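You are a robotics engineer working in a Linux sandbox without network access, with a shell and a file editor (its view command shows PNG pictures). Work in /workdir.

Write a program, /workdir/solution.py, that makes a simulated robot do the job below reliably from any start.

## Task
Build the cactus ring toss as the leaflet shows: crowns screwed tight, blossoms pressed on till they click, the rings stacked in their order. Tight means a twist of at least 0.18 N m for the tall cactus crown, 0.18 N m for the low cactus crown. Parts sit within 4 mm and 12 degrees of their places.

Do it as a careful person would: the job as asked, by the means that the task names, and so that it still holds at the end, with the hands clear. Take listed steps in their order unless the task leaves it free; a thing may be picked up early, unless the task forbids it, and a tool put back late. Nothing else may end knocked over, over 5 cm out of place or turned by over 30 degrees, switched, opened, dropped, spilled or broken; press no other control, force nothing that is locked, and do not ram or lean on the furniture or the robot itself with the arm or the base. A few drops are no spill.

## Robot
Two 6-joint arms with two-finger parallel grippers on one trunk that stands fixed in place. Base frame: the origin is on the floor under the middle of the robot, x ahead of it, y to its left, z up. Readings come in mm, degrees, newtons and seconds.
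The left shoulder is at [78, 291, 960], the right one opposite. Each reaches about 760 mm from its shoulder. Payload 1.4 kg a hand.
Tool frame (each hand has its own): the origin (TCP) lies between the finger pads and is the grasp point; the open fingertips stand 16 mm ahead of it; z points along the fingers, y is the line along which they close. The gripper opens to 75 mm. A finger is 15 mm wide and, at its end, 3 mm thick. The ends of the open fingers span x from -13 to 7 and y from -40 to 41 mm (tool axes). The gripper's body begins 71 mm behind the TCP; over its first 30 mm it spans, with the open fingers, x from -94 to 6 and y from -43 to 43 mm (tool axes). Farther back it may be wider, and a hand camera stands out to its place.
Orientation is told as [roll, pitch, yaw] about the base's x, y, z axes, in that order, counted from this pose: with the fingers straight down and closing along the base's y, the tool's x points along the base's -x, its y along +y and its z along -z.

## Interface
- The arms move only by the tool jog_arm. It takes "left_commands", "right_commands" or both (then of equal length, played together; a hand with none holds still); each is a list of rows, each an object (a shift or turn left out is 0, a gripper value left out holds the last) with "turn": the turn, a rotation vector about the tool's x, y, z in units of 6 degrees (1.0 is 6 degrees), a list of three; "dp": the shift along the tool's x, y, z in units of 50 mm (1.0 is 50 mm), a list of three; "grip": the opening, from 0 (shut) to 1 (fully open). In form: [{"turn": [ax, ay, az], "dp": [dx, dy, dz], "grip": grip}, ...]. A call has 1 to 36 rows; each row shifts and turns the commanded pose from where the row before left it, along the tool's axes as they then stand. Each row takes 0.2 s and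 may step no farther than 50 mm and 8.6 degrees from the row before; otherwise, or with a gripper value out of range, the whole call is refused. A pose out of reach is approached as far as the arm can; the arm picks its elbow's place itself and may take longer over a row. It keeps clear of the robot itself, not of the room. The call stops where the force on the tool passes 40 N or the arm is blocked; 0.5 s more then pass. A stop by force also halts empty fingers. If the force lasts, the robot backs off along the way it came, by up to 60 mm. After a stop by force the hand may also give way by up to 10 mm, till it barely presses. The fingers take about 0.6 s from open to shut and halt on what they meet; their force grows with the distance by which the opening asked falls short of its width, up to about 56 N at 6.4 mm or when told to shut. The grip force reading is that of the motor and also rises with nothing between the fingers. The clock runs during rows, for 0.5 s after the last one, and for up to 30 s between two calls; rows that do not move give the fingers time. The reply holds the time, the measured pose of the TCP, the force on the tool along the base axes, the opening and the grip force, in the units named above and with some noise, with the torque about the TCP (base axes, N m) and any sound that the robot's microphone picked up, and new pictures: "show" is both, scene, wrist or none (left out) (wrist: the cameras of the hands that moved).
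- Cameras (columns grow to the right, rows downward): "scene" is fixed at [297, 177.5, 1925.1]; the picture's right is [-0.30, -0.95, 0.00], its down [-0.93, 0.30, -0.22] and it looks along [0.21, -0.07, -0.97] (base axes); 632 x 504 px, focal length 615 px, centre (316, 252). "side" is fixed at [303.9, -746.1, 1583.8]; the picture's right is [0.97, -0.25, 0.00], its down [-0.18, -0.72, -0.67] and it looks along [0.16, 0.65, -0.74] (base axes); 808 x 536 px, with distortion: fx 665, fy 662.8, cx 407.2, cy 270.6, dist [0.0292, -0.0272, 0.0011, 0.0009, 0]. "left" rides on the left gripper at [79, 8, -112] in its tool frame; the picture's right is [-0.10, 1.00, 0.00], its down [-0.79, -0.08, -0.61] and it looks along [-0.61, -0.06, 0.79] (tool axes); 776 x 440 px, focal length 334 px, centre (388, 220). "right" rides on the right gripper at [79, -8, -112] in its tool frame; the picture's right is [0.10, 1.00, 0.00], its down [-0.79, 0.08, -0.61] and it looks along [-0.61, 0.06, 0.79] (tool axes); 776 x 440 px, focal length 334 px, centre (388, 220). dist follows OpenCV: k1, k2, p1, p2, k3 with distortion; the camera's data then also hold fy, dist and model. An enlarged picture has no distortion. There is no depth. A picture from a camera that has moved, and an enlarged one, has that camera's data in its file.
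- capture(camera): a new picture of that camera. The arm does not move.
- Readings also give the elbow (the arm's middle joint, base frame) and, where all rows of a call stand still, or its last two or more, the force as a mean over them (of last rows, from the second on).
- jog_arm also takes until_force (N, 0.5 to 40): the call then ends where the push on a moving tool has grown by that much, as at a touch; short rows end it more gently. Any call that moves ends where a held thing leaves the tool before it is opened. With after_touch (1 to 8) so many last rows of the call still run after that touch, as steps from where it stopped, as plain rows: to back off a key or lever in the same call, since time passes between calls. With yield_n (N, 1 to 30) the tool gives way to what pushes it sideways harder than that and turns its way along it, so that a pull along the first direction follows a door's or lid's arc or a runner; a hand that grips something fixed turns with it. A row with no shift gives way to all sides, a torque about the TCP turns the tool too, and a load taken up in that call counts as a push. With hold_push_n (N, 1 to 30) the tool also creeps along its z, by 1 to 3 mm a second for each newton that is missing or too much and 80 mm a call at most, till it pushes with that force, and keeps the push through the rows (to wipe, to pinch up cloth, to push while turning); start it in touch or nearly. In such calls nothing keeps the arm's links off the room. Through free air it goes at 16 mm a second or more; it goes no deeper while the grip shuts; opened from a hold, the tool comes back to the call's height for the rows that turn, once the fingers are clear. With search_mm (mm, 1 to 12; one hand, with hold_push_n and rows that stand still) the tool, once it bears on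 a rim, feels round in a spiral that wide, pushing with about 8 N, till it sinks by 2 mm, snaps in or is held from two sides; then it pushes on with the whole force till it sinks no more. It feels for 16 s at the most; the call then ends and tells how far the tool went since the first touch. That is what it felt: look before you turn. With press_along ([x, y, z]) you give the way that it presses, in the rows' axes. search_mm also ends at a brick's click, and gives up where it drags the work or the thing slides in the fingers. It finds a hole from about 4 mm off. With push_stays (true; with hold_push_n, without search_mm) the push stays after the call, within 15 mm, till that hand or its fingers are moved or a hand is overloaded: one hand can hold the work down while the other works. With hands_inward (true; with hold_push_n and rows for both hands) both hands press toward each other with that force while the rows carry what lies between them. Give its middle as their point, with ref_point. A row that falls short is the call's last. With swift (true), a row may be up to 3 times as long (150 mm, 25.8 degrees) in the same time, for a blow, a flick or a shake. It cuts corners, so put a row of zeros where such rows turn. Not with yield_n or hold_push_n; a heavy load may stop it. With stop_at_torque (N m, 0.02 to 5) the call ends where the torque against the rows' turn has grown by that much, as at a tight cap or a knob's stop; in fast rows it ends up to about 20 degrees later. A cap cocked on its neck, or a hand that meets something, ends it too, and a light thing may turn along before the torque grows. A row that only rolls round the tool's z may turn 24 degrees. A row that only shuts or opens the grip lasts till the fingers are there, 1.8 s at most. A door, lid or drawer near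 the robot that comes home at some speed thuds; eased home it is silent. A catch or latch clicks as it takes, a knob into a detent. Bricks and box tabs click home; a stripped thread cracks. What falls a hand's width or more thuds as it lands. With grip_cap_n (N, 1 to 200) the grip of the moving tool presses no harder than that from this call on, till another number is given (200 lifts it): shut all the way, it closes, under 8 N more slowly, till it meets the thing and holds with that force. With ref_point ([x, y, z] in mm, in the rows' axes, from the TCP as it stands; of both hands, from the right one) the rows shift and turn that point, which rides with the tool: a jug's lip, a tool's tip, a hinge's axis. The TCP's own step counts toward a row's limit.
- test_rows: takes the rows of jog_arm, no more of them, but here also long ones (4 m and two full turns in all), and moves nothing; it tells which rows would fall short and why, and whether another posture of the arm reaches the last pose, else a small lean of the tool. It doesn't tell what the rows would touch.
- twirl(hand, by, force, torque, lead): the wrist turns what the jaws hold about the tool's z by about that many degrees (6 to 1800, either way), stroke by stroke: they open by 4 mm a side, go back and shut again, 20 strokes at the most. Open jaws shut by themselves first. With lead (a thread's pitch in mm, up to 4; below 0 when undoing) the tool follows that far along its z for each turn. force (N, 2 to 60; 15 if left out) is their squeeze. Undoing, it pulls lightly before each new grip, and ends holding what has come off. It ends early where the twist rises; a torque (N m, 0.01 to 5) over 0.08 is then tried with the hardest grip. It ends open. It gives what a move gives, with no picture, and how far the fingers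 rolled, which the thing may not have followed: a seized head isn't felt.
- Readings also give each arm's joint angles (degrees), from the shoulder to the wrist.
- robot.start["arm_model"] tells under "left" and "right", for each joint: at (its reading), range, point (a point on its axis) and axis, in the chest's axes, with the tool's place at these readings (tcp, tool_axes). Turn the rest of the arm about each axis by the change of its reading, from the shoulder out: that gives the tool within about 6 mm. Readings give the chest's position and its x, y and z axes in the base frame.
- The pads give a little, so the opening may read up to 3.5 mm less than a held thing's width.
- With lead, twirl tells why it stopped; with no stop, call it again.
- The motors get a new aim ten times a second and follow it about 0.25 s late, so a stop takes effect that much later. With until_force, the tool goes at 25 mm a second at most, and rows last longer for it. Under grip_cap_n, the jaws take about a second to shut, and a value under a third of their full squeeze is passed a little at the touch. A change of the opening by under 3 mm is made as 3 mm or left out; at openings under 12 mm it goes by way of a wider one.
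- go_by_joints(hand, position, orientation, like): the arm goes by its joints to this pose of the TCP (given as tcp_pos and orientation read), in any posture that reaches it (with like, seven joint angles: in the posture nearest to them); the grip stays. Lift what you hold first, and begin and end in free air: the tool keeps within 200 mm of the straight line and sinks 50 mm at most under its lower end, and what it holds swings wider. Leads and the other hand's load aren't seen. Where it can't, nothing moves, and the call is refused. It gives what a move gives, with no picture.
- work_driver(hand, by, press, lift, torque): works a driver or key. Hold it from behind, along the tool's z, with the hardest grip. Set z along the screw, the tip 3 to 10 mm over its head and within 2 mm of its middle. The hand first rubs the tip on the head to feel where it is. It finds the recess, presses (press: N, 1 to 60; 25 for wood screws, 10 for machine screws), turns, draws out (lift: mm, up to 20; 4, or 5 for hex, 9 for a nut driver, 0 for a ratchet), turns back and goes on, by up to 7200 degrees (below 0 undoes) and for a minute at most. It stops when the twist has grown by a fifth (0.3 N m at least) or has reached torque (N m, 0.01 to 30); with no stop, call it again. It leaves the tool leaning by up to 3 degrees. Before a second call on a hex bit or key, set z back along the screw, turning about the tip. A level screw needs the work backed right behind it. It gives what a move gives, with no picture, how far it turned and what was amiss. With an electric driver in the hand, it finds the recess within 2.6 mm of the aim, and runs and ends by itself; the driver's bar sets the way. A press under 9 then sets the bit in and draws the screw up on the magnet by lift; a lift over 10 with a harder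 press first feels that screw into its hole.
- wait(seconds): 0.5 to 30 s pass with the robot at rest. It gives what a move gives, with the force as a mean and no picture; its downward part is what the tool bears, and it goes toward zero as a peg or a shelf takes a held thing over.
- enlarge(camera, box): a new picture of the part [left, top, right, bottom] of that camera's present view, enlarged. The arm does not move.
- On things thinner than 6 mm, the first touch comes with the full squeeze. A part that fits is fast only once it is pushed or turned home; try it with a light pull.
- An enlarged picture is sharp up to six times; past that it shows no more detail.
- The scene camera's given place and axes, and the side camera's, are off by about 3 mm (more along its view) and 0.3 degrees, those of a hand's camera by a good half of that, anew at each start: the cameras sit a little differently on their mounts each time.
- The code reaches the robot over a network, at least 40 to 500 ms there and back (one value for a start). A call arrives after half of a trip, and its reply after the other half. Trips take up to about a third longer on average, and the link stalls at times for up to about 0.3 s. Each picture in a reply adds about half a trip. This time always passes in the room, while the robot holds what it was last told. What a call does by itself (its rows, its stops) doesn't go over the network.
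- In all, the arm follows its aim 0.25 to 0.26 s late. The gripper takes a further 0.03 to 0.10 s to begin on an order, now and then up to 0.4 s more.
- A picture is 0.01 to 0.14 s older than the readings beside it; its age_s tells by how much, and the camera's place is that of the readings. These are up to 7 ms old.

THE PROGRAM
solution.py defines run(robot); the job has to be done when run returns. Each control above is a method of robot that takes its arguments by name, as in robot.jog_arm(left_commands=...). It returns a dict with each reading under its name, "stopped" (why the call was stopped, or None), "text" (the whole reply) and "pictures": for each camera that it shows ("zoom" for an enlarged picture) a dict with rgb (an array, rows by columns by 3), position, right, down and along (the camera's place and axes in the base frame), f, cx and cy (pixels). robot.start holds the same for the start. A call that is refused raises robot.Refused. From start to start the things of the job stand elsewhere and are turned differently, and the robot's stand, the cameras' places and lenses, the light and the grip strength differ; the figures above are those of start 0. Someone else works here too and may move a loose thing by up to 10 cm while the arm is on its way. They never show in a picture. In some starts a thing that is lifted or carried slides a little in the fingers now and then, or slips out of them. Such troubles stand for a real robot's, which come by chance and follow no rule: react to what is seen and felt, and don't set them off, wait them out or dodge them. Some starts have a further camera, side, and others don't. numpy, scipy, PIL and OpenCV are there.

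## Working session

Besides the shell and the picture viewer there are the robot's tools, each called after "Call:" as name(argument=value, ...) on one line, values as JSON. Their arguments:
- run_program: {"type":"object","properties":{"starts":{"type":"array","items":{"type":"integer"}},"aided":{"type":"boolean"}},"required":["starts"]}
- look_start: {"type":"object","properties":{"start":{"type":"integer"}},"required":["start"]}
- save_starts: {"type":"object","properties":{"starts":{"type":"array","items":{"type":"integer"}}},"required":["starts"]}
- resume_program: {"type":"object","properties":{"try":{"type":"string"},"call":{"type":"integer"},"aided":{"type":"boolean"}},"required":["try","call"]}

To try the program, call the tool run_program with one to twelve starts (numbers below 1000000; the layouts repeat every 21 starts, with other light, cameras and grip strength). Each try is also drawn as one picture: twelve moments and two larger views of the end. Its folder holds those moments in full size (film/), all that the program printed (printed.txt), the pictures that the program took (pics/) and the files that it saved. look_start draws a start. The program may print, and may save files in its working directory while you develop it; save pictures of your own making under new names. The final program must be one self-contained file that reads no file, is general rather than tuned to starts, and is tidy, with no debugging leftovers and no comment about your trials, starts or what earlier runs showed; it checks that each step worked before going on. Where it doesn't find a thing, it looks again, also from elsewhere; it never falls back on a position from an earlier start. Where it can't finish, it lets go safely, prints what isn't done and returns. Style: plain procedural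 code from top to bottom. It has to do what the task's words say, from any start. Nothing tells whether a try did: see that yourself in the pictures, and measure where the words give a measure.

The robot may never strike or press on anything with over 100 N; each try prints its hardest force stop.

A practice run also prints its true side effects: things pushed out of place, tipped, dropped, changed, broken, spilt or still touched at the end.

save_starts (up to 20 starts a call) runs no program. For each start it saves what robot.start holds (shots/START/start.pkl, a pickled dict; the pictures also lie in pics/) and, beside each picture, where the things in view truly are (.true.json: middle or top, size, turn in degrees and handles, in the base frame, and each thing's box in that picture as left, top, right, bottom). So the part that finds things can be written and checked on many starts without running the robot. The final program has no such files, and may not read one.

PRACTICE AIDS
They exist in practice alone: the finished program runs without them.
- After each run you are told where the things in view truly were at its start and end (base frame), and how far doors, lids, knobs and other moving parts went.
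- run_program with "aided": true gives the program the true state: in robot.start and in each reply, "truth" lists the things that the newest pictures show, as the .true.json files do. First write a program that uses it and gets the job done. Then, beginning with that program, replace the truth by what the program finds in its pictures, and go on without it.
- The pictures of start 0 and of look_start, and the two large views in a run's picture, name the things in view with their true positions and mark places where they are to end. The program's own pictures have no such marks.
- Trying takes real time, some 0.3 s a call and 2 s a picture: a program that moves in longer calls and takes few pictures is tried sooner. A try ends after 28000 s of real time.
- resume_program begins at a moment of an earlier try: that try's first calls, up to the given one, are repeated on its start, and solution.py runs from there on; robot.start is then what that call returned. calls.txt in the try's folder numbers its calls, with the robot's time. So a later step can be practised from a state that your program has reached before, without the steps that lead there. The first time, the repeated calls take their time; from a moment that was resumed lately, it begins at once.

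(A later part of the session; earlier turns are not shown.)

```bash
cd /workdir; cat src/p1_base.py; cat src/p5_plan.py
```

```text
"""Build the cactus ring toss.

The scene camera and both hand cameras feed one map of the table, in which every thing is a solid model
fitted to its coloured outline. Each part is fetched with a planned grasp (set down and taken anew where
one grasp can't do it), lined up over its post under two cameras, put on, and checked.
Lengths are in mm, angles in degrees, poses are 4 x 4 matrices.
"""
import heapq

import cv2
import numpy as np
from scipy.optimize import least_squares
from scipy.sparse import csr_matrix
from scipy.sparse.csgraph import dijkstra
from scipy.spatial.transform import Rotation


class Record:
    """A bundle of named values."""

    def __init__(self, **fields):
        self.__dict__.update(fields)


class Trouble(Exception):
    """Something did not go as planned, so the step is begun afresh."""


world = Record()

# ---------------------------------------------------------------- poses

X, Y, Z = range(3)
DOWN = np.diag([-1.0, 1, -1, 1])
norm = np.linalg.norm
inverse = np.linalg.inv


def unit(v):
    return v / (norm(v, axis=-1, keepdims=True) + 1e-9)


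def shift(p):
    p = np.asarray(p, float)
    T = np.broadcast_to(np.eye(4), p.shape[:-1] + (4, 4)).copy()
    T[..., :3, 3] = p
    return T


def turn(axis, degrees):
    a = np.radians(degrees)
    T = shift(np.zeros(np.shape(a) + (3,)))
    i, j = (axis + 1) % 3, (axis + 2) % 3
    T[..., i, i] = T[..., j, j] = np.cos(a)
    T[..., j, i], T[..., i, j] = np.sin(a), -np.sin(a)
    return T


def tool(p, yaw, tilt, roll=0):
    """The tool at p, its fingers tilted from straight down towards the bearing yaw."""
    return shift(p) @ turn(Z, yaw) @ turn(Y, -np.asarray(tilt)) @ turn(Z, roll) @ DOWN


def raised(T, height):
    return shift(np.multiply.outer(height, [0, 0, 1])) @ T


def swung(T, centre, degrees):
    return shift(centre) @ turn(Z, degrees) @ shift(-centre) @ T


def placed(T, points):
    return points @ np.swapaxes(T[..., :3, :3], -1, -2) + T[..., None, :3, 3]


def local(T, points):
    return (points - T[:3, 3]) @ T[:3, :3]


def nudged(T, step):
    """T shifted by step[:3] and turned about its own origin by step[3:], both in world axes."""
    moved = shift(T[:3, 3] + step[:3])
    moved[:3, :3] = Rotation.from_rotvec(step[3:], degrees=True).as_matrix() @ T[:3, :3]
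    return moved


def gap(A, B):
    """The step that takes B to A."""
    return np.r_[A[:3, 3] - B[:3, 3], Rotation.from_matrix(A[:3, :3] @ B[:3, :3].T).as_rotvec(degrees=True)]


def bearing(v):
    return np.degrees(np.arctan2(v[..., 1], v[..., 0]))


def heading(degrees):
    return turn(Z, degrees)[..., :3, 0]


def wrapped(angle, period=360):
    return (angle + period / 2) % period - period / 2


def combinations(*axes):
    return [a.ravel() for a in np.meshgrid(*axes, indexing='ij')]


# ---------------------------------------------------------------- the things, as signed distances

OTHER, TABLE, GREEN, LIME, WOOD, YELLOW, ORANGE, RED, PINK, BLUE, WHITE = range(11)
TALL_POST, MID_POST, PEG = -105.5, 15.0, 130.0
BOARD_TOP, RACK_TOP, STUD = 24.0, 12.0, 14


# Points on a finger's inner face, with a little to spare, in tool axes.
PAD = np.array([[x, 0, z] for z in range(16, -41, -4) for x in np.linspace(9, 0.9 * z - 21, 9)])


def span(a, b):
    return np.sqrt(a * a + b * b)


def corner(a, b):
    return np.minimum(np.maximum(a, b), 0) + span(np.maximum(a, 0), np.maximum(b, 0))


def column(across, z, low, high):
    return corner(across, np.abs(z - (low + high) / 2) - (high - low) / 2)


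def plate(x, y, z, half_x, half_y, rounding, height):
    return column(corner(np.abs(x) - half_x + rounding, np.abs(y) - half_y + rounding) - rounding, z, 0, height)


def drum(radius, height):
    return lambda x, y, z: column(span(x, y) - radius, z, 0, height)


def dome(radius, height, cap):
    def shape(x, y, z):
        bulge = np.cbrt((span(x, y) / radius) ** 3 + (np.maximum(z - height + cap, 0) / cap) ** 3)
        return corner((bulge - 1) * radius, -z)
    return shape


def ring_shape(x, y, z):
    return corner(np.abs(span(x, y) - 25) - 1.2, np.abs(z - 5.5) - 2.7) - 2.8


def limb_shape(x, y, z):
    aside = corner(x - 30, 30 - z) - 18
    tube = np.sqrt(aside ** 2 + y ** 2 + np.maximum(z - 52, 0) ** 2) - 10
    return np.minimum(column(span(x, y) - 16.3, z, 0, 25.3), np.maximum(tube, 8 - x))


def board_shape(x, y, z):
    distance = np.minimum(plate(x, y, z, 179.8, 61.8, 41, BOARD_TOP), column(span(x - PEG, y) - 5, z, 5, 45))
    for post, top in ((TALL_POST, 136), (MID_POST, 88)):
        distance = np.minimum(distance, column(np.maximum(np.abs(x - post), np.abs(y)) - 6, z, 5, top))
    return distance


def rack_shape(x, y, z):
    pegs = span(np.minimum(np.abs(x), np.abs(np.abs(x) - 70)), y) - 4.5
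    return np.minimum(plate(x, y, z, 99.5, 55, 5, RACK_TOP), column(pegs, z, 5, 40))


def slope(shape, points):
    steps = np.vstack([np.eye(3), -np.eye(3)]) * 0.3
    values = shape(*np.moveaxis(points[:, None] + steps, -1, 0))
    return unit(values[:, :3] - values[:, 3:])


def spread(points, count):
    """That many of the points, evenly spaced."""
    chosen, distance = [0], norm(points - points[0], axis=1)
    while len(chosen) < count:
        chosen.append(distance.argmax())
        distance = np.minimum(distance, norm(points - points[chosen[-1]], axis=1))
    return points[chosen]


def round_grips(radius, holds, axis=np.eye(4), spins=np.arange(0, 360, 15)):
    """Tool poses (in the part's frame) that close across a round section, with the width held and a drawback.

    Each hold gives the height on the axis, how far ahead of the TCP the pads touch there, and its drawback.
    """
    hold, spin, tilt = combinations(range(len(holds)), spins, np.arange(-126, 127, 6))
    height, ahead, drawback = np.array(holds)[hold].T
    poses = axis @ tool(np.outer(height, [0, 0, 1]), spin, tilt) @ shift(np.outer(ahead, [-0.15, 0, -1]))
    return poses, np.full(len(poses), 2.0 * radius), drawback


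def kind(name, colour, shape, rests, grips=(), pins=(), size=70, fine=1.8):
    """A kind of thing: its colour and shape, how it can lie on a level top and how it can be gripped."""
    grid = np.arange(-size, size, fine)
    points = np.column_stack(combinations(grid, grid[np.abs(grid) < 70], grid[(grid > -3) & (grid < 140)]))
    points = points[np.abs(shape(*points.T) + fine / 4) < fine / 2]
    normals = slope(shape, points)
    skin = points - normals * shape(*points.T)[:, None]
    middle = (skin.min(0) + skin.max(0)) / 2

    grips = [np.concatenate(values) for values in zip(*grips)] or [None] * 3
    if shape is limb_shape:
        # The fingers must shut on what they aim at, and not on something thicker beside it.
        free = [shape(*placed(T, np.vstack([PAD + [0, half, 0], PAD - [0, half, 0]])).T).min() > 0
                for T, half in zip(grips[0], grips[1] / 2 + 0.8)]
        grips = [values[free] for values in grips]

    def solid(x, y, z):
        distance = shape(x, y, z)
        for at, top in pins:
            distance = np.minimum(distance, column(span(x - at, y) - 4, z, 5, top))
        return distance

    return Record(name=name, colour=colour, shape=shape, solid=solid, skin=skin, middle=middle, height=skin[:, 2].max(),
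                  round=colour != WOOD and shape is not limb_shape,
                  half=skin.max(0) - middle + [0, 0, 15 * bool(pins)],
                  radius=norm(skin - middle, axis=1).max(), sparse=spread(skin, 40),
                  probes=(skin - 1.5 * normals)[::max(1, len(skin) // 300)],
                  rests=[raised(R, -placed(R, skin)[:, 2].min()) for R in rests],
                  grips=grips[0], widths=grips[1], drawbacks=grips[2])


def all_kinds():
    upright, lying = np.eye(4), turn(Y, 90)
    ribs, around = np.arange(15, 360, 30), np.arange(0, 360, 15)
    limb_rests = [turn(Y, 8) @ turn(X, 90), turn(Y, 8) @ turn(X, -90), turn(Y, 12), upright]
    limb_grips = [round_grips(10, [(44, 3, 0.4), (44, 8, 0.8), (44, 11.5, 2)], shift([48, 0, 0]), np.r_[around, 82, 98, 262, 278]),
                  round_grips(10, [(0, 3, 0.6), (0, 8, 1.5)], shift([42.7, 0, 17.3]) @ turn(Y, 45)),
                  round_grips(10, [(0, 3, 0.2), (0, 8, 0.6), (0, 11.5, 2)], shift([29, 0, 12]) @ turn(Y, 90)),
                  round_grips(16.5, [(13, 4, 0), (13, 9, 0.6)], spins=[-15, 15, 165, 195]),
                  round_grips(13, [(0, 4, 2), (0, 9, 2)], shift([-5, 0, 12.6]) @ turn(Y, 90), [90, 270])]
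    kinds = [
        kind('board', WOOD, board_shape, [upright], pins=((TALL_POST, 150), (MID_POST, 102)), size=186, fine=5),
        kind('rack', WOOD, rack_shape, [upright], size=106, fine=3.5),
        kind('long trunk', GREEN, drum(16.1, 40), [upright, lying],
             [round_grips(16.5, [(20, 4, 0.1), (29, 3, 0), (33, 9, 1.5)], spins=ribs)]),
        kind('short trunk', GREEN, drum(16.1, 22), [upright, lying],
             [round_grips(16.5, [(14, 4, 0), (13, 9, 0.5)], spins=ribs)]),
        kind('cactus arm', GREEN, limb_shape, limb_rests, limb_grips),
        kind('tall crown', GREEN, dome(16.6, 58, 21), [lying, upright],
             [round_grips(16.5, [(22, 4, 0), (34, 4, 0.2)])], [(0, 65)]),
        kind('low crown', GREEN, dome(16.5, 34, 21), [lying, upright],
             [round_grips(16.5, [(14, 4, 0), (14, 9, 0.5)])], [(0, 41)]),
        kind('barrel', LIME, dome(17.9, 64, 18.5), [upright, lying], [round_grips(18.5, [(28, 3, 0), (42, 3, 0.1), (45, 9, 1.5)])])]
    for name, colour in (('pink', PINK), ('yellow', YELLOW)):
        kinds.append(kind(name + ' blossom', colour, drum(12.3, 10), [upright], [round_grips(12, [(9.5, 9, 0)])]))
    for name, colour in (('red', RED), ('orange', ORANGE), ('white', WHITE), ('blue', BLUE)):
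        kinds.append(kind(name + ' ring', colour, ring_shape, [upright], [round_grips(29, [(9.5, 9, 0)])]))
    return {k.name: k for k in kinds}


KINDS = all_kinds()
NUMBERS = {'long trunk': 2, 'cactus arm': 3}

# How far a pose may stray from what is expected of it: x, y, z and turns about them.
FIXED = np.full(6, 1e-3)
RESTING = np.array([30, 30, 0.5, 1, 1, 30])
LEVEL = np.array([30, 30, 0.1, 0.05, 0.05, 30])
LEANING = np.array([30, 30, 8, 20, 20, 30])
MOUNTED = np.array([0.5, 0.5, 1, 0.7, 0.7, 2])
IN_HAND = np.array([3, 3, 3, 2.5, 2.5, 2.5])
ON_POST = np.array([1, 1, 4, 2, 2, 4])
LANDMARK = np.array([1, 1, 0.5, 1, 1, 1.5])
UNCALIBRATED = np.array([15, 15, 15, 5, 5, 5])
CALIBRATED = np.array([2, 2, 2, 0.3, 0.3, 0.3])


def posed(T, play, **fields):
    """A thing or camera at T, which is expected to be there within the given play."""
    return Record(T=T.copy(), expected=T.copy(), play=play, **fields)


def new_thing(what, T, play):
    """A thing on the map. Where the board or a hand carries it, seat is its pose on that carrier."""
    return posed(T, play, kind=what, carrier=None, seat=None, score=1.0, usual=1.0)


def family(what):
    return what.name.split()[-1]


def middle_of(thing):
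    return placed(thing.T, thing.kind.middle[None])[0]


def loose_parts():
    return [t for t in world.things if not t.carrier and t.kind.grips is not None]


def assembly():
    """The board and what has been put on it."""
    return [world.board] + [t for t in world.things if t.carrier is world.board]


def with_landmarks(things):
    """These things, and copies of all others, which steady a fit without the map being changed by it."""
    return things + [new_thing(t.kind, t.T, LANDMARK) for t in world.things if t not in things]


# ---------------------------------------------------------------- planning grasps

REGRASP = 1.5  # what each taking or leaving of a part counts for, beside its strain
LEAD = 3.7  # how far a crown sinks as it is screwed down
HOVER = 18  # height over a post's top at which a part arrives


def gape(widths, goals=False):
    """How far the fingers stand apart beside a part: less so at its goal, where room is short."""
    return np.minimum(widths + np.where(goals, 10, 16), FULL_OPENING)


def backed(T, share=1.0):
    """The tool drawn back and up from a grasp, to where its camera looks at the part."""
    return raised(T @ shift([0, 0, -30 * share]), 35 * share)


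def passage(tools, widths, rises, goals):
    """Tool poses and openings on the way to and from grasps: four with the fingers apart, three with the part."""
    poses = [backed(tools, share) for share in (0, 0.2, 0.5, 1)] + [raised(tools, rises * s) for s in (0.3, 0.65, 1)]
    return np.concatenate(poses), np.concatenate([gape(widths, goals)] * 4 + [widths] * 3)


def strain(arm, poses):
    """How awkward these tool poses are for the arm; infinite where it can't take them."""
    q = joints_for(arm, poses)
    margin = leeway(q)
    return np.where(margin > 1, 5 / np.maximum(margin, 1) + (q[..., 4] / 70) ** 2 + (q[..., 5] / 130) ** 2, np.inf)


def options_at(what, places, others=(), rise=50, cost=0, goal=False):
    """Every arm and grip that could hold this kind of part at these places, which differ by level moves only."""
    tools = places[0] @ what.grips
    grips = np.flatnonzero(tools[:, 2, 2] < (0.05 if goal else -0.3))
    outmost = placed(tools[grips], np.array([[82, 0, -117], [5, 0, 13]]))[..., 2] - [17, 1.5]
    grips = grips[outmost.min(1) > world.table + 0.7]
    costs = np.array([[strain(arm, place @ what.grips[grips]) for place in places] for arm in world.arms])
    costs += REGRASP + cost + what.drawbacks[grips] / 2 + 2 * np.maximum(tools[grips, 2, 2] + 0.6, 0)
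    costs += (0.5 if goal else 5) * tools[grips, 2, 1] ** 2
    costs += goal * 8 * np.maximum(tools[grips, 2, 0], 0) ** 0.5  # a camera above the part can't see the post
    reached = np.flatnonzero((costs < np.inf).any((0, 1)))
    for batch in np.array_split(reached, len(reached) // 60 + 1) if len(reached) else []:
        points, radii = hand_balls(*passage(tools[grips[batch]], what.widths[grips[batch]], rise, goal), 0)
        own = room(points[:4 * len(batch)], radii, [new_thing(what, places[0], FIXED)], 4.0).reshape(4, -1).min(0)
        free = np.minimum(room(points, radii, others, 4.0), headroom(points, radii)).reshape(7, -1).min(0)
        costs[..., batch] += np.where((own > 1.5) & (free > 3), (4 - own) / 2, np.inf)
    hand, place, grip = np.nonzero(costs < np.inf)
    return Record(places=places, rises=np.full(len(places), rise), goals=np.full(len(places), goal),
                  hand=hand, place=place, grip=grips[grip], cost=costs[hand, place, grip])


def crowding(arm, part, poses, openings):
    """How tight each passage is for the whole arm; infinite where it doesn't fit."""
    q = joints_for(arm, poses)
    least = clearance(arm, q, openings, [t for t in world.things if t is not part], load=False, enough=10.0)
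    least = np.where(leeway(q) > 1, least, 0).reshape(7, -1).min(0)
    return np.where(least > 3, np.maximum(10 - least, 0) / 4, np.inf)


def cheapest_way(part, start, ends, stages=(), topples=()):
    """The first move of the cheapest chain of grasps from the part's place to one of the ends, or None.
< truncated lines 363-364 >
...ried for room only as they come into question.
    A part that is left at a place of the topples falls over into the like place of the stages.
    """
    groups = [start, *stages, *ends, *stages, *topples]
    places, rises, goals, hand, grip, cost = (np.concatenate([getattr(g, name) for g in groups])
                                              for name in ('places', 'rises', 'goals', 'hand', 'grip', 'cost'))
    firsts = np.cumsum([0] + [len(g.places) for g in groups])
    at = np.concatenate([g.place + first for g, first in zip(groups, firsts)])
    first_end, count = firsts[1 + len(stages)], firsts[1 + len(stages) + len(ends)]
    node = np.where(at < count, at, 1 + (at - count) % max(first_end - 1, 1))
    grasp, leaving = count + 2 * grip + hand, at >= first_end
    tail, head = np.where(leaving, grasp, node), np.where(leaving, node, grasp)
    size, tried = count + 2 * len(part.kind.grips), np.zeros(len(cost), bool)
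    cost += world.mishaps * world.dice.random(size)[grasp]  # so that a move that failed is not simply repeated
    for _ in range(150):
        live = cost < np.inf
        graph = csr_matrix((cost[live], (tail[live], head[live])), shape=(size, size))
        since = dijkstra(graph, True, 0)
        until, onward, _ = dijkstra(graph.T, True, np.arange(first_end, count), True, min_only=True)
        if until[0] == np.inf:
            return None
        used = live & (onward[tail] == head)
        chain = [0]
        while onward[chain[-1]] >= 0:
            chain.append(onward[chain[-1]])
        used &= np.isin(tail, chain)
        if tried[used].all():
            move = np.flatnonzero(used & (tail == chain[1]))[0]
            return Record(cost=until[0], arm=world.arms[hand[move]], part=part, grip=part.kind.grips[grip[move]],
                          width=part.kind.widths[grip[move]], rise=rises[0], to=places[at[move]], final=goals[at[move]])
        through = since[tail] + cost + until[head] - 9 * used - ((at == 0) | goals[at])
        batch = np.argsort(np.where(tried, np.inf, through))[:80]
        for which, arm in enumerate(world.arms):
            edges = batch[(hand[batch] == which) & ~tried[batch]]
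            if len(edges):
                place, by = at[edges], grip[edges]
                way = passage(places[place] @ part.kind.grips[by], part.kind.widths[by], rises[place], goals[place])
                cost[edges] += crowding(arm, part, *way)
        tried[batch] = True
    return None


def free_spots(what):
    """A few places on the table, among the things, with room to set such a part down."""
    x, y = combinations(np.arange(200, 800, 20.0), np.arange(-500, 500, 20.0))
    points = np.column_stack([x, y, np.full(len(x), world.table + 8)])
    points = points[[cv2.pointPolygonTest(world.field, (a, b), True) > 0.75 * what.radius for a, b in points[:, :2]]]
    space = room(points[:, None], np.array([what.radius]), world.things + world.fences, 50.0)
    reach = np.array([norm((points - arm.base[:3, 3])[:, :2], axis=1) for arm in world.arms])
    worth = space - 0.2 * np.abs(reach.min(0) - 440) - 0.1 * np.maximum(reach.max(0) - 600, 0)
    spots = []
    for point in points[space > 5][np.argsort(-worth[space > 5])]:
        if len(spots) < 6 and all(norm(point - spot) > 80 for spot in spots):
            spots.append(point)
    return np.array(spots).reshape(-1, 3) - [0, 0, 8]


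def at_spots(what, rest, spots):
    """Poses of a part that lies in this way at each of the spots, in all turns."""
    spot, yaw = combinations(np.arange(len(spots)), np.arange(0, 360, 24))
    return shift(spots[spot]) @ turn(Z, yaw) @ shift(-placed(rest, what.middle[None])[0] * [1, 1, 0]) @ rest


def stages(what):
    """Poses in which such a part can be set down for a new grasp: one set for each way it can lie."""
    spots = free_spots(what)
    return [at_spots(what, rest, spots) for rest in what.rests[:2 if family(what) in ('arm', 'crown') else 1] if len(spots)]


def goal_options(step):
    """Where a step's part may be let go: in any turn that fits, at its seat or somewhat above it."""
    seats = world.board.T @ shift([step.post, 0, step.height]) @ turn(Z, step.turns)
    near = [t for t in world.things if t is world.board or t.carrier] if len(seats) == 1 else []
    return [options_at(step.kind, raised(seats, drop), near, step.entry + HOVER - step.height - drop, drop / 20, True)
            for drop in step.drops]


def start_options(part):
    """How a part can be taken up. One that is caught on a post has to be lifted off it."""
    x, y, z = local(world.board.T, part.T[:3, 3])
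    rise = max([50] + [top + HOVER - z for post, top in ((TALL_POST, 150), (MID_POST, 102)) if span(x - post, y) < 6])
    return options_at(part.kind, part.T[None], [t for t in world.things + world.fences if t is not part], rise)


def leaning(lying):
    """For poses of a cactus arm on its side, those in which it stands just too aslant to stay up and falls into them."""
    side = np.sign(lying[0, 2, 1])
    aslant = turn(Y, 12) @ turn(X, 8 * side)
    aslant = shift([0, 12 * side, -placed(aslant, KINDS['cactus arm'].skin)[:, 2].min()]) @ aslant
    return lying @ inverse(KINDS['cactus arm'].rests[int(side < 0)]) @ aslant


def plan(step, parts):
    """The next move towards getting one of these parts to the step's seat, or None."""
    def best(ways):
        return min((way for way in ways if way), key=lambda way: way.cost, default=None)

    what, goals = step.kind, goal_options(step)
    starts = [(part, start) for part in parts for start in [start_options(part)] if len(start.cost)]
    # How the hole of a lying trunk is turned can't be seen, so such a one is first stood up.
    fallen = [(part, start) for part, start in starts if family(what) == 'trunk' and abs(part.T[2, 2]) < 0.95]
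    starts = [pair for pair in starts if pair not in fallen]
    direct = best(cheapest_way(part, start, goals) for part, start in starts)
    if direct and direct.cost < 8 or not starts + fallen:
        return direct
    resting = [options_at(what, places) for places in stages(what)]
    topples = [options_at(what, leaning(group.places), cost=0.5) for group in resting if family(what) == 'arm']
    return (best([direct] + [cheapest_way(part, start, goals, resting, topples) for part, start in starts])
            or best(cheapest_way(part, start, resting) for part, start in fallen if resting))


def can_be_moved(part):
    """Whether some grasp takes the part from where it is to a free place on the table."""
    return bool(cheapest_way(part, start_options(part), [options_at(part.kind, places) for places in stages(part.kind)]))


def way_to_open_ground(part):
    """A function that tells how far, and through how narrow places, the part has yet to slide from given points."""
    others = [t for t in world.things + world.fences if t is not part]
    x, y = np.meshgrid(np.arange(0, 1000, 10.0), np.arange(-800, 800, 10.0), indexing='ij')
    points = np.column_stack([x.ravel(), y.ravel(), np.full(x.size, world.table + 8)])
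    space = room(points[:, None], np.zeros(1), others, 90.0).reshape(x.shape) / part.kind.radius
    inside = np.reshape([cv2.pointPolygonTest(world.field, (a, b), True) for a, b in points[:, :2]], x.shape)
    reach = np.min([span(x - arm.base[0, 3], y - arm.base[1, 3]) for arm in world.arms], axis=0)
    toll = 1 + 8 * np.clip(1.05 - space, 0, 0.5) + 20 * np.clip(3 - 4 * space, 0, 1)
    toll += np.maximum(-inside, 0) / 25 + 30 * (inside < -45) + np.maximum(reach - 700, 0) / 15
    left = np.where((space > 1.1) & (reach < 560) & (x > 320) & (inside > 0), 10 * np.maximum(1.8 - space, 0), 999.0)
    for _ in range(60):
        left = np.minimum(left, np.minimum(cv2.erode(left, cv2.getStructuringElement(cv2.MORPH_CROSS, (3, 3))) + toll,
                                           cv2.erode(left, square(3)) + 1.41 * toll))
    return lambda at: sample(left.astype(np.float32), (at[None, :, 1::-1] + [800, 0]) / 10)[0]


def landing(part, tools):
    """By how much each tool pose must rise for the shut fingertips just to rest on the part, or else on the table."""
    edges = np.linspace(FINGER[[0, 1]], FINGER[[7, 5]], 7).reshape(-1, 4)
    tips, radii = placed(tools, np.vstack([edges[:, :3], edges[:, :3] * [1, -1, 1]])), np.tile(edges[:, 3], 2)
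    floor = world.table + 1.5 - (tips[..., 2] - radii).min(1)
    rise = floor + 70
    for _ in range(12):
        points = local(part.T, tips + np.outer(rise, [0, 0, 1])[:, None])
        rise = np.maximum(rise - (part.kind.shape(*np.moveaxis(points, -1, 0)) - radii).min(1), floor)
    return rise


def plan_drag(part):
    """How shut fingertips can be set on or behind a part that no grasp can get at, to draw it nearer, or None."""
    middle, body, left = middle_of(part), placed(part.T, part.kind.sparse), way_to_open_ground(part)
    arm = min(world.arms, key=lambda a: norm(middle - a.base[:3, 3]))
    others, dice, out = [t for t in world.things if t is not part], world.dice, (middle - arm.base[:3, 3]) * [1, 1, 0]
    moves = heading(dice.uniform(0, 360, 600)) * dice.uniform(25, 115, (600, 1))
    swept = (body + moves[:, None, None] * np.linspace(0.2, 1, 5)[:, None, None]).reshape(len(moves), -1, 3)
    slack = min(room(body[None], np.zeros(len(body)), others + world.fences)[0] - 2, 4)
    gains = left(middle[None]) - left(middle + moves)
    moves, gains = (values[(gains > 0) & (norm(out + moves, axis=1) < max(norm(out) - 10, 690))
                           & (room(swept, np.zeros(swept.shape[1]), others + world.fences) > slack)] for values in (moves, gains))
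    tips = dice.uniform(body.min(0) - [15, 15, 0], body.max(0) + [15, 15, 0], (250000, 3))
    tips = tips[np.abs(part.kind.shape(*local(part.T, tips).T) - 4) < 5]
    yaw, tilt, roll = dice.uniform([-40, -20 if norm(out) < 620 else 35, -90], [40, 75, 90], (len(tips), 3)).T
    tools = tool(tips, bearing(out) + yaw, tilt, roll) @ shift([0, 0, -15])
    tools = tools[strain(arm, tools) < 6][:6000]
    if len(moves) == 0 or len(tools) == 0:
        return None
    tools, which = raised(tools, landing(part, tools)), dice.integers(len(moves), size=len(tools))
    moves, gains, tips = moves[which], gains[which], placed(tools, np.array([[0, 0, 15]]))[:, 0]

    # The more the fingertips would have to climb to slip over the part, the better they hold; best by the pads' edges.
    climb = np.min([np.max([landing(part, shift(unit(moves) * slip + np.cross(unit(moves), [0, 0, error])) @ tools)
                            for slip in (5, 10)], axis=0) for error in (-3, 3)], axis=0)
    climb[tips[:, 2] + climb < body[:, 2].max() / 4 + world.table * 3 / 4 + 6] = -np.inf  # on bare table
    lever = np.abs(np.cross(tips - body.mean(0), unit(moves))[:, 2])
    costs = (strain(arm, tools) + strain(arm, shift(moves) @ tools)) / 6
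    costs += np.maximum(5 - climb, 0) / 1.5 + np.maximum(13 - climb, 0) / 5
    costs += 10 * np.maximum(np.abs(tools[:, 2, 1]) - 0.3, 0) + lever / 15 - np.minimum(gains, 18) / 4
    ways, start = [], part.T
    for i in np.argsort(costs)[:min(700, np.sum(costs < np.inf))]:
        poses = shift(np.outer(np.linspace(0, 1, 7), moves[i])) @ tools[i]
        if len(ways) < 6 and all(norm(moves[i] - way.move) > 20 for way in ways):
            q = joints_for(arm, np.r_[poses, [backed(tools[i]), raised(poses[-1], 40)]])
            if min(clearance(arm, q, 0.0, others, enough=10.0).min(), leeway(q).min() + 4) > 5:
                part.T = shift(moves[i]) @ start
                ways.append(Record(arm=arm, part=part, grip=inverse(start) @ tools[i], move=moves[i],
                                   cost=costs[i] - 1.5 * can_be_moved(part), climb=climb[i]))
                part.T = start
    return min(ways, key=lambda way: way.cost, default=None)


def plan_pull():
    """How the board can be drawn nearer by a trunk or the barrel that sits on it, or None."""
    board = world.board
    others = [t for t in world.things if t not in assembly()]
    rim = placed(board.T, board.kind.skin[board.kind.skin[:, 2] < BOARD_TOP])
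    slack = min(room(rim[None], np.zeros(len(rim)), others)[0] - 1, 5)
    handles = [t for t in assembly() if t.kind.name in ('long trunk', 'barrel')]
    for handle in sorted(handles, key=lambda t: abs(t.seat[0, 3])):
        lever, grips = (handle.T - board.T)[:3, 3], []
        options = options_at(handle.kind, handle.T[None], rise=0)
        for i in np.argsort(options.cost)[:100]:
            arm, grip = world.arms[options.hand[i]], handle.kind.grips[options.grip[i]]
            poses = np.array([backed(handle.T @ grip, share) for share in (0, 0.4, 1)])
            if clearance(arm, joints_for(arm, poses), 53.0, [t for t in world.things if t is not handle]).min() > 4:
                grips.append((arm, grip, poses))
        for length, direction in zip(*combinations([40, 30, 20], [180, 160, 200, 140, 220])):
            move = heading(direction) * length
            # Pulled off its middle, the board swings round as well.
            swing = np.degrees(np.cross(lever, move)[2] / (110 ** 2 + lever @ lever))
            motion = shift(move) @ swung(np.eye(4), handle.T[:3, 3], swing)
            swept = np.array([placed(motion, rim), (rim + placed(motion, rim)) / 2])
            if room(swept, np.zeros(len(rim)), others).min() < slack or norm((motion @ board.T)[:3, 3] - world.home) > 45:
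                continue
            for arm, grip, poses in grips:
                q = joints_for(arm, np.r_[poses, shift(move) @ poses])
                if min(clearance(arm, q, 53.0, others).min(), leeway(q).min() + 3) > 4:
                    return Record(arm=arm, part=handle, grip=grip, width=handle.kind.widths[0], move=move, motion=motion)
    return None


def leaflet_steps():
    """The leaflet's order. Heights count from the board's foot: the part's seat, and the top that it must pass."""
    def step(name, post, height, entry, turns=np.arange(0, 360, 15), drops=(0,)):
        return Record(kind=KINDS[name], post=post, height=height, entry=entry, turns=np.array(turns), drops=drops,
                      part=None, turned=0, done=False)

    quarters = [0, 90, 180, 270]
    return [step('long trunk', TALL_POST, 24, 150, quarters, (1, 12, 25, 45)),
            step('long trunk', MID_POST, 24, 102, quarters, (1, 12, 25)),
            step('cactus arm', TALL_POST, 64, 150, [180], (1, 15, 35)),
            step('cactus arm', MID_POST, 64, 102, [0], (1,)),
            step('short trunk', TALL_POST, 90, 150, quarters, (1, 12, 25)),
            step('cactus arm', TALL_POST, 112, 150, [0], (1,)),
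            step('tall crown', TALL_POST, 138 + LEAD, 150),
            step('low crown', MID_POST, 90 + LEAD, 102),
            step('pink blossom', TALL_POST, 196, 203),
            step('yellow blossom', MID_POST, 124, 131),
            step('barrel', PEG, 24, 45)] + [
        step(name + ' ring', PEG, 24 + 11 * i, 88, drops=(2, 9, 18))
        for i, name in enumerate(('red', 'orange', 'white', 'blue'))]
```

```bash
cd /workdir; cat src/p6_work.py
```

```text
# ---------------------------------------------------------------- taking and leaving

PATIENCE = 7  # mishaps in one step
FAR = 660  # a post farther than this from both shoulders is hard to work on
SQUEEZE = {'trunk': 18, 'arm': 40, 'crown': 20, 'blossom': 35, 'barrel': 20, 'ring': 12}  # N


def read_hole(views, trunk):
    """Turn a standing trunk on the map so that it matches the square hole seen in its top."""
    x, y = np.meshgrid(np.arange(-13, 13.1, 0.5), np.arange(-13, 13.1, 0.5), indexing='ij')
    top = placed(trunk.T, np.stack([x, y, 0 * x + trunk.kind.height], -1))
    total = 0j
    for view in views:
        if np.mean(seen_labels(view, top) == GREEN) > 0.85 and unit(view.eye.T[:3, 3] - top[0, 0])[2] > 0.45:
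            shade = cv2.GaussianBlur(sample(view.rgb[..., 1].astype(np.float32), pixels(view, top)), (0, 0), 1.5)
            edges = (np.gradient(shade, axis=0) + 1j * np.gradient(shade, axis=1))[span(x, y) < 10.5]
            total += np.sum(edges ** 4 / (np.abs(edges) ** 2 + 1e-6))
    step = np.degrees(np.angle(total)) / 4
    trunk.T, trunk.expected = trunk.T @ turn(Z, step), trunk.expected @ turn(Z, step)
    return step


def approach(way, opening, above):
    """Bring the hand before a part and look at it from close by. Gives the pose in which the tool is to meet it."""
    arm, part = way.arm, way.part
    arm.gape = opening
    set_fingers(arm, opening)
    travel(arm, joints_for(arm, backed(part.T @ way.grip)))
    view = hand_view(arm)
    fit(above + [view], with_landmarks(assembly() if part.carrier else [part]), focus=middle_of(part))
    if agreement([view], part)[0] < 0.5:
        if not part.carrier:
            look_for(arm, part)
        raise Trouble('the %s is not where it was' % part.kind.name)
    trust_eye(arm, view)
    arm.escape = tool_at(arm, arm.goal)
    return part.T @ way.grip


def close_on(way, above):
    """Grip a part as planned. Gives the tool's pose."""
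    arm, T = way.arm, approach(way, gape(way.width), above)
    glide(arm, backed(T, 0.45), 40)
    glide(arm, T, 20)
    settle(arm)
    set_fingers(arm, 0, grip_cap_n=SQUEEZE[family(way.part.kind)])
    if not -6 < arm.opening - way.width < 4:
        way.part.usual = 1.0
        raise Trouble('the fingers did not close on the %s' % way.part.kind.name)
    return T


def take(way, above):
    """Grip a part and lift it."""
    arm, T = way.arm, close_on(way, above)
    arm.held, arm.grasp, arm.width = way.part, inverse(way.grip), way.width
    arm.taken, arm.escape = way.part.T.copy(), raised(T, way.rise)
    glide(arm, arm.escape, 40)
    arm.escape = None


def drag(way, above):
    """Draw a part over the table with the shut fingertips, and see where it has got to."""
    arm, T = way.arm, approach(way, 0.0, above)
    glide(arm, raised(T, 25), 40)
    glide(arm, raised(T, 3), 15)
    settle(arm)
    path = straight(arm, T, 5)
    play(arm, rows_along(arm, path, np.outer(eased(len(path)), bear_down(arm, 1.5))))
    legs = int(norm(way.move) / 25) + 1
    for _ in range(legs):
        T = shift(way.move / legs) @ T
        arm.escape = raised(T, 40)
        play(arm, rows_along(arm, straight(arm, T, 20), bear_down(arm, 1.5)))
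        if tool_at(arm, arm.q)[2, 3] < T[2, 3] - 7:  # the fingertips have slid off
            break
        way.part.T = shift(way.move / legs) @ way.part.T
    glide(arm, arm.escape, 30)
    arm.escape = None
    look_for(arm, way.part)


def pull_board(way, above):
    """Draw the board nearer by a part that sits on it."""
    T = close_on(way, above)
    glide(way.arm, shift(way.move) @ T, 15)
    for thing in assembly():
        thing.T, thing.expected = way.motion @ thing.T, way.motion @ thing.expected
    let_go(way.arm)


def held_pose(arm):
    return tool_at(arm, arm.q) @ arm.grasp


def sight(arm, focus, watcher=None):
    """Measure how the held part lies in the fingers, and where it stands to the board."""
    part = arm.held
    views = [hand_view(arm)] + ([hand_view(watcher, focus)] if watcher else [])
    eye = views[0].eye
    part.carrier, part.seat, part.play = eye, inverse(arm.mount) @ arm.grasp, IN_HAND
    part.T = eye.T @ part.seat
    fit(views, with_landmarks([part] + assembly() * bool(watcher)), focus=focus)
    part.carrier = None
    trust_eye(arm, views[0])
    arm.grasp = arm.mount @ inverse(eye.T) @ part.T
    if agreement(views, part)[0] < (0.15 if part.kind.colour == WHITE else 0.4):  # the leaflet is white as well
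        raise Trouble('the %s is not seen in the fingers as it should be' % part.kind.name)
    return views


def let_go(arm):
    """Open the fingers and draw them back to where the camera sees what they held."""
    if arm.held:
        arm.held.T = held_pose(arm)
    arm.held, arm.escape = None, backed(tool_at(arm, arm.q))
    set_fingers(arm, arm.gape)
    glide(arm, arm.escape, 35)
    arm.escape = None


def set_down(arm, place):
    """Stand or lay the held part on the table in this pose."""
    part = arm.held
    travel(arm, joints_for(arm, raised(place, 45) @ inverse(arm.grasp)))
    try:
        sight(arm, held_pose(arm)[:3, 3])
    except Trouble:
        pass
    arm.escape, arm.gape = tool_at(arm, arm.goal), gape(arm.width)
    glide(arm, raised(place, 8) @ inverse(arm.grasp), 35)
    glide(arm, raised(place, -1.5) @ inverse(arm.grasp), 12)
    let_go(arm)
    part.T, part.expected, part.play = place.copy(), place.copy(), RESTING


def set_aside(arm):
    """Put the held part down wherever that is easiest: as it can rest if may be, or else as it was taken."""
    part = arm.held
    spots = free_spots(part.kind)
    as_taken = shift(-arm.taken[:3, 3]) @ arm.taken
    as_taken = raised(as_taken, -placed(as_taken, part.kind.skin)[:, 2].min())
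    for drop, sets in ((0, stages(part.kind)), (0, [at_spots(part.kind, as_taken, spots)]), (5, stages(part.kind)),
                       (8, [at_spots(part.kind, as_taken, spots)]), (22, [at_spots(part.kind, as_taken, spots)])):
        places = raised(np.concatenate(sets + [np.zeros((0, 4, 4))]), drop)
        tools = places @ inverse(arm.grasp)
        costs = strain(arm, tools) + 5 * tools[:, 2, 1] ** 2 + norm(tools[:, :3, 3] - held_pose(arm)[:3, 3], axis=1) / 300
        best = np.argsort(costs)[:min(80, np.sum(costs < np.inf))]
        if len(best):
            costs = costs[best] + crowding(arm, part, *passage(tools[best], np.full(len(best), arm.width), 45, False))
            if costs.min() < np.inf:
                return set_down(arm, places[best[costs.argmin()]])
    raise Trouble('no place to put the %s down' % part.kind.name)


def recover():
    """After a mishap, get both hands clear and empty."""
    for arm in world.arms:
        if arm.held and arm.opening < arm.width - 7:
            world.things.remove(arm.held)
            arm.held = None
        if not arm.held and arm.opening < arm.gape - 3:
            set_fingers(arm, arm.gape)
        if arm.escape is not None:
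            escape, arm.escape = arm.escape, None
            glide(arm, escape, 30)
    for arm in world.arms:
        if arm.held:
            park(other(arm))
            set_aside(arm)


# ---------------------------------------------------------------- putting parts on

def post_watcher(arm, target, poses):
    """Bring the other hand's camera to see the target from the side, clear of the arm in all these poses."""
    own = bearing(target - (poses[0] @ arm.mount)[:3, 3])
    across = bearing(target - other(arm).base[:3, 3])
    for yaw in sorted((own + 75, own - 75), key=lambda a: abs(wrapped(a - across))):
        if aim_camera(other(arm), target, yaw, 68, 280, joints_for(arm, np.array(poses))):
            return other(arm)
    raise Trouble('no place to watch from')


def on_post(step, height, spin):
    """The pose of a part on the step's post at this height, going by whatever it has to pass over there."""
    T = world.board.T @ shift([step.post, 0, height]) @ turn(Z, spin)
    for thing in assembly()[1:]:
        top = placed(thing.T, np.array([[0, 0, thing.kind.height]]))[0]
        if family(thing.kind) in ('crown', 'barrel') and norm((top - T[:3, 3])[:2]) < 8:
            T[:2, 3] = top[:2]
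    return T


def lower(arm, place, stride=4):
    """Lower the held part straight to this pose, a stride at a time. Tells whether nothing held it up."""
    height = (tool_at(arm, arm.goal) @ arm.grasp)[2, 3] - place[2, 3]
    for left in np.linspace(height, 0, int(abs(height) / stride) + 2)[1:]:
        glide(arm, raised(place, left) @ inverse(arm.grasp), 2.5 * stride)
        if held_pose(arm)[2, 3] - place[2, 3] - left > (stride if left else 4):
            return False
    return True


def feel_round(arm, place, wiggle, laps=10):
    """Slide the held part round on a rim, ever wider and leaning on it lightly, till it sinks."""
    phase = np.linspace(0, 2, 25)[1:]
    for lap in range(0, laps, 2):
        size = 0.1 * (lap + phase)
        poses = shift(heading(360 * phase) * (0.8 + 4.2 * size[:, None])) @ place
        poses = poses @ turn(Z, wiggle * np.sqrt(size) * np.sin(3 * np.pi * phase))
        lean = np.outer(np.minimum(0.5 + 8 * size, 2), bear_down(arm, 1))
        play(arm, rows_along(arm, joints_along(arm, poses @ inverse(arm.grasp)), lean))
        if held_pose(arm)[2, 3] < place[2, 3] - 4:
            break
    glide(arm, raised(place, held_pose(arm)[2, 3] - place[2, 3]) @ inverse(arm.grasp), 10)


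def bear_down(arm, force):
    """What must be added to the joints' commands for the tool to press down with that force."""
    heights = tool_at(arm, arm.goal + np.vstack([np.eye(6), -np.eye(6)]) / 2)[:, 2, 3]
    return -force * np.degrees(heights[:6] - heights[6:]) / 1000 / STIFFNESS


def press_home(arm, T):
    """Press the part that the tool holds at T straight down, harder each time, till it is heard to snap on."""
    swell = np.r_[np.arange(1, 11), 10, 10, np.arange(9, -1, -1)] / 10
    for attempt, force in enumerate((18, 22, 22, 25, 25, 28, 28, 32)):
        if attempt and attempt % 2 == 0:  # let it right itself on the pin
            set_fingers(arm, arm.gape)
            glide(arm, raised(T, 5), 12)
            glide(arm, T, 8)
            settle(arm)
            set_fingers(arm, 0, grip_cap_n=SQUEEZE['blossom'])
        try:
            play(arm, rows_along(arm, [joints_for(arm, T)] * len(swell), np.outer(swell, bear_down(arm, force))))
        except Trouble:
            pass
        if any(sound in world.reply['text'] for sound in ('snap', 'click')):
            return True
    return False


def find_on_post(step, spin, views):
    """The step's part, fitted to these views on its post. Its rise tells how far it stands above its seat."""
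    def tried(rise):
        thing = new_thing(step.kind, on_post(step, step.height + rise, spin), ON_POST)
        fit(views, [thing], (3, 1.5, 0.8, 0.5), eyes=False)
        thing.score = agreement(views, thing)[0]
        thing.rise = local(world.board.T, thing.T[:3, 3])[2] - step.height
        return thing

    seat = on_post(step, step.height, spin)
    fit(views, with_landmarks(assembly()) + [new_thing(step.kind, seat, ON_POST)], focus=seat[:3, 3])
    found = tried(0)
    if found.score < 0.7:
        found = max([found] + [tried(rise) for rise in range(8, int(step.entry - step.height) + 8, 8)], key=merit)
    return found


def check_seat(arm, step, spin, loose):
    """See whether the part that was let go sits in its place, and enter it on the map as it is."""
    watcher = other(arm)
    middle = on_post(step, step.height + step.kind.middle[2], spin)[:3, 3]
    found = find_on_post(step, spin, [hand_view(arm), hand_view(watcher, middle)])
    if found.score < 0.6 or found.rise > 3.2:
        world.things.append(found)
        park(arm)
        aim_camera(watcher, middle, bearing(middle - watcher.base[:3, 3]), 62, 230, arm.q[None])
        views = [hand_view(watcher), hand_view(watcher, middle), scene_view(middle)]
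        world.things.remove(found)
        found = find_on_post(step, spin, views)
    if found.score < 0.45:
        raise Trouble('the %s did not stay on' % step.kind.name)
    world.things.append(found)
    if found.rise > 3.2 or loose:
        raise Trouble('the %s is not down in its place' % step.kind.name)
    found.carrier, found.play = world.board, MOUNTED
    found.seat = shift([step.post, 0, step.height]) @ turn(Z, spin)
    step.part = found


def put_on(arm, step, place):
    """Line the held part up over its post, lower it, let go and check its seat."""
    part, name = arm.held, family(step.kind)
    relative = inverse(world.board.T) @ place
    spin, release = bearing(relative[:3, 0]), relative[2, 3]
    square = name in ('trunk', 'arm')
    last_rim = step.entry - STUD * square

    def tool_for(height):
        return on_post(step, height, spin) @ inverse(arm.grasp)

    def measure():
        views = sight(arm, on_post(step, step.entry - 7 * square, spin)[:3, 3], watcher)
        if max(agreement(views, thing, 0.15 if thing.carrier else 0.002)[0] for thing in assembly()) < 0.45:
            raise Trouble('the board is not where it was')
        arm.escape = tool_for(step.entry + HOVER)
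        return part.T[2, 3] - world.board.T[2, 3]

    mouth = on_post(step, step.entry, spin)[:3, 3]
    travel(arm, joints_for(arm, tool_for(step.entry + HOVER)))
    watcher = post_watcher(arm, mouth, [tool_for(step.entry), tool_for(step.entry + HOVER), tool_for(release),
                                        backed(tool_for(release))])
    measure()
    glide(arm, tool_for(step.entry + 6), 15)
    foot = measure()
    for attempt in range(6):
        rim = step.entry if foot > step.entry - 4 else last_rim
        glide(arm, tool_for(rim + 2.5), 10)
        settle(arm, 0.8)
        if attempt % 3:
            feel_round(arm, on_post(step, rim - 0.5, spin), 9 * square)
        lower(arm, on_post(step, max(last_rim - 10, release - 1), spin))
        foot = measure()
        if foot < last_rim - (2 if name == 'blossom' else 3.5):
            break
    else:
        raise Trouble('the %s does not go on' % part.kind.name)
    arm.gape, loose = gape(arm.width, True), False
    if name == 'blossom':
        glide(arm, tool_for(foot), 10)
        arm.held, arm.escape = None, backed(tool_at(arm, arm.q))
        loose = not press_home(arm, tool_for(foot))
    elif foot > release + 4:
        for _ in range(3):
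            if lower(arm, on_post(step, release, spin), 15):
                break
            feel_round(arm, on_post(step, held_pose(arm)[2, 3] - world.board.T[2, 3], spin), 5, laps=2)
    let_go(arm)
    world.things.remove(part)
    check_seat(arm, step, spin, loose)


# ---------------------------------------------------------------- screwing

THREAD, TIGHT = 1080, 0.18  # degrees till a crown is down, and N m


def plan_strokes(crown):
    """The arm, and its first pose and sweep, for turning a crown clockwise in strokes as long as may be."""
    yaws, holds = np.arange(100, -101, -5), (22, 34) if crown.kind.height > 50 else (16,)
    best = None
    for arm in world.arms:
        for hold, tilt in zip(*combinations(holds, np.arange(36, 91, 6))):
            tools = tool(crown.T[:3, 3] + [0, 0, hold], yaws, tilt) @ shift([0.6, 0, -4])
            costs = strain(arm, tools)
            fine = np.flatnonzero(costs < 3)
            if len(fine) < 4:
                continue
            q = joints_for(arm, np.concatenate([tools[fine], backed(tools[fine])]))
            free = clearance(arm, q, 43.0, [t for t in world.things if t is not crown], enough=10.0)
            costs[fine[np.minimum(free, leeway(q) + 3).reshape(2, -1).min(0) < 6]] = np.inf
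            for first, count in zip(*combinations(fine, np.arange(4, 20))):
                run = costs[first:first + count]
                cost = 5 / (count - 1) * 4 + run.max() + tilt / 60
                if len(run) == count and run.max() < 3 and (best is None or cost < best.cost):
                    best = Record(cost=cost, arm=arm, grip=inverse(crown.T) @ tools[first], sweep=5.0 * (count - 1))
    return best


def stroke(arm, start, centre, sweep, pace, torque):
    """Grip, turn clockwise about the centre, let go and swing back. Gives the angle, and whether the torque ended it."""
    shares = eased(int(sweep / pace) + 2)
    poses = raised(swung(start, centre, -sweep * shares), -shares)
    set_fingers(arm, 0, grip_cap_n=40)
    if not 28 < arm.opening < 38:
        raise Trouble('the fingers did not close on the crown')
    try:
        play(arm, rows_along(arm, joints_along(arm, poses)), stop_at_torque=torque)
    except Trouble as trouble:
        if 'torque' not in str(trouble):
            raise
    resisted, angle = bool(world.reply['stopped']), gap(start, tool_at(arm, arm.q))[5]
    set_fingers(arm, arm.gape)
    poses = swung(start, centre, angle * (eased(int(abs(angle) / 7) + 2) - 1))
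    play(arm, rows_along(arm, joints_along(arm, poses)))
    return angle, resisted


def screw_tight(step, way):
    """Turn a crown that sits on its stud till it is down, then tighten it."""
    arm, grip, crown = way.arm, way.grip, step.part
    arm.gape = 43.0
    set_fingers(arm, arm.gape)
    start = crown.T @ grip
    travel(arm, joints_for(arm, backed(start)))
    ends = [swung(start, crown.T[:3, 3], -way.sweep * share) for share in (0.5, 0, 1)]
    watcher = post_watcher(arm, middle_of(crown), ends + [backed(start)])
    yaw = bearing(crown.T[:3, 0])

    def aim():
        views = [hand_view(arm), hand_view(watcher, middle_of(crown))]
        crown.play = np.array([0.5, 0.5, 3, 0.7, 0.7, 2])
        fit(views, with_landmarks(assembly()), focus=middle_of(crown))
        if agreement(views, crown)[0] < 0.4:
            raise Trouble('the %s is not where it was' % crown.kind.name)
        trust_eye(arm, views[0])
        centre = placed(crown.T, np.array([[0, 0, 20.0]]))[0] - [0, 0, 20]
        T = shift(centre) @ turn(Z, yaw) @ grip
        arm.escape = backed(T)
        glide(arm, T, 25)
        return T, centre

    strokes = firm = 0
    while firm < 3 and step.turned < 2 * THREAD:
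        if strokes % 5 == 0 or firm:
            start, centre = aim()
        pace = 3 if firm or THREAD - 60 < step.turned + way.sweep < THREAD + 300 else 6
        angle, resisted = stroke(arm, start, centre, way.sweep, pace, TIGHT + (0.08 if firm else 0.04))
        strokes, firm = strokes + 1, resisted * (firm + 1 if angle < 20 else 1)
        step.turned += max(angle, 10)
    let_go(arm)
    if not firm:
        crown.carrier, step.part, step.turned = None, None, 0
        raise Trouble('the %s has not taken the thread' % crown.kind.name)
    if step.turned < 0.65 * THREAD:
        raise Trouble('the %s turns hard before it is down' % crown.kind.name)
    crown.seat[2, 3] -= LEAD
    crown.play, step.done = MOUNTED, True


# ---------------------------------------------------------------- the job

def candidates(what, above):
    """The loose parts of this kind; where the scene camera shows none, the hands look for them."""
    if not any(t.kind is what for t in loose_parts()):
        views = [view for arm in world.arms for view in look_about(arm)]
        fit(views, with_landmarks([]))
        discover(above + views, [what.colour])
    parts = [t for t in loose_parts() if t.kind is what]
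    if not parts:
        raise Trouble('no %s is to be seen' % what.name)
    return parts


def make_way(parts, above):
    """No grasp takes any of these parts to its seat. Bring the board or else one of the parts into better reach."""
    stuck = [part for part in parts if not can_be_moved(part)]
    way = plan_pull() if not parts or stuck != parts else None
    if way:
        return pull_board(way, above)
    for part in sorted(stuck, key=lambda t: norm(middle_of(t) - [400, 0, world.table])):
        way = plan_drag(part)
        if way:
            return drag(way, above)
    raise Trouble('out of reach')


def advance(step):
    """Make the next move of a step, from a fresh look at the table."""
    above = survey()
    posts = placed(world.board.T, np.outer([TALL_POST, MID_POST, PEG], [1, 0, 0]))
    reach = np.min([norm((posts - arm.base[:3, 3])[:, :2], axis=1) for arm in world.arms], axis=0)
    way = plan_pull() if reach.max() > FAR and len(assembly()) > 2 else None
    if way:
        return pull_board(way, above)
    if step.part:
        way = plan_strokes(step.part)
        return screw_tight(step, way) if way else make_way([], above)
    parts = candidates(step.kind, above)
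    for part in parts:
        look_closer(above, middle_of(part))
        if family(part.kind) == 'trunk' and part.T[2, 2] > 0.95:
            fit(above, with_landmarks([part]), (2, 1, 0.5), eyes=False)
            read_hole(above, part)
    way = plan(step, parts)
    if way is None:
        return make_way(parts, above)
    take(way, above)
    if way.final:
        put_on(way.arm, step, way.to)
        step.done = family(step.kind) != 'crown'
    else:
        set_down(way.arm, way.to)


def carry_out(step):
    """Work at a step till it is done; after a mishap, clear up and go on from how things then stand."""
    world.mishaps, upset = 0, False
    for _ in range(20):
        try:
            if upset:
                recover()
            upset = False
            advance(step)
        except (Trouble, world.robot.Refused) as trouble:
            print('%s: %s' % (step.kind.name, trouble))
            world.mishaps, upset = world.mishaps + 1, True
        if step.done or world.mishaps > PATIENCE:
            return


def run(robot):
    set_up(robot)
    steps = leaflet_steps()
    get_bearings()
    for step in steps:
        carry_out(step)
        if not step.done:
            break
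    for arm in world.arms:
        park(arm)
```

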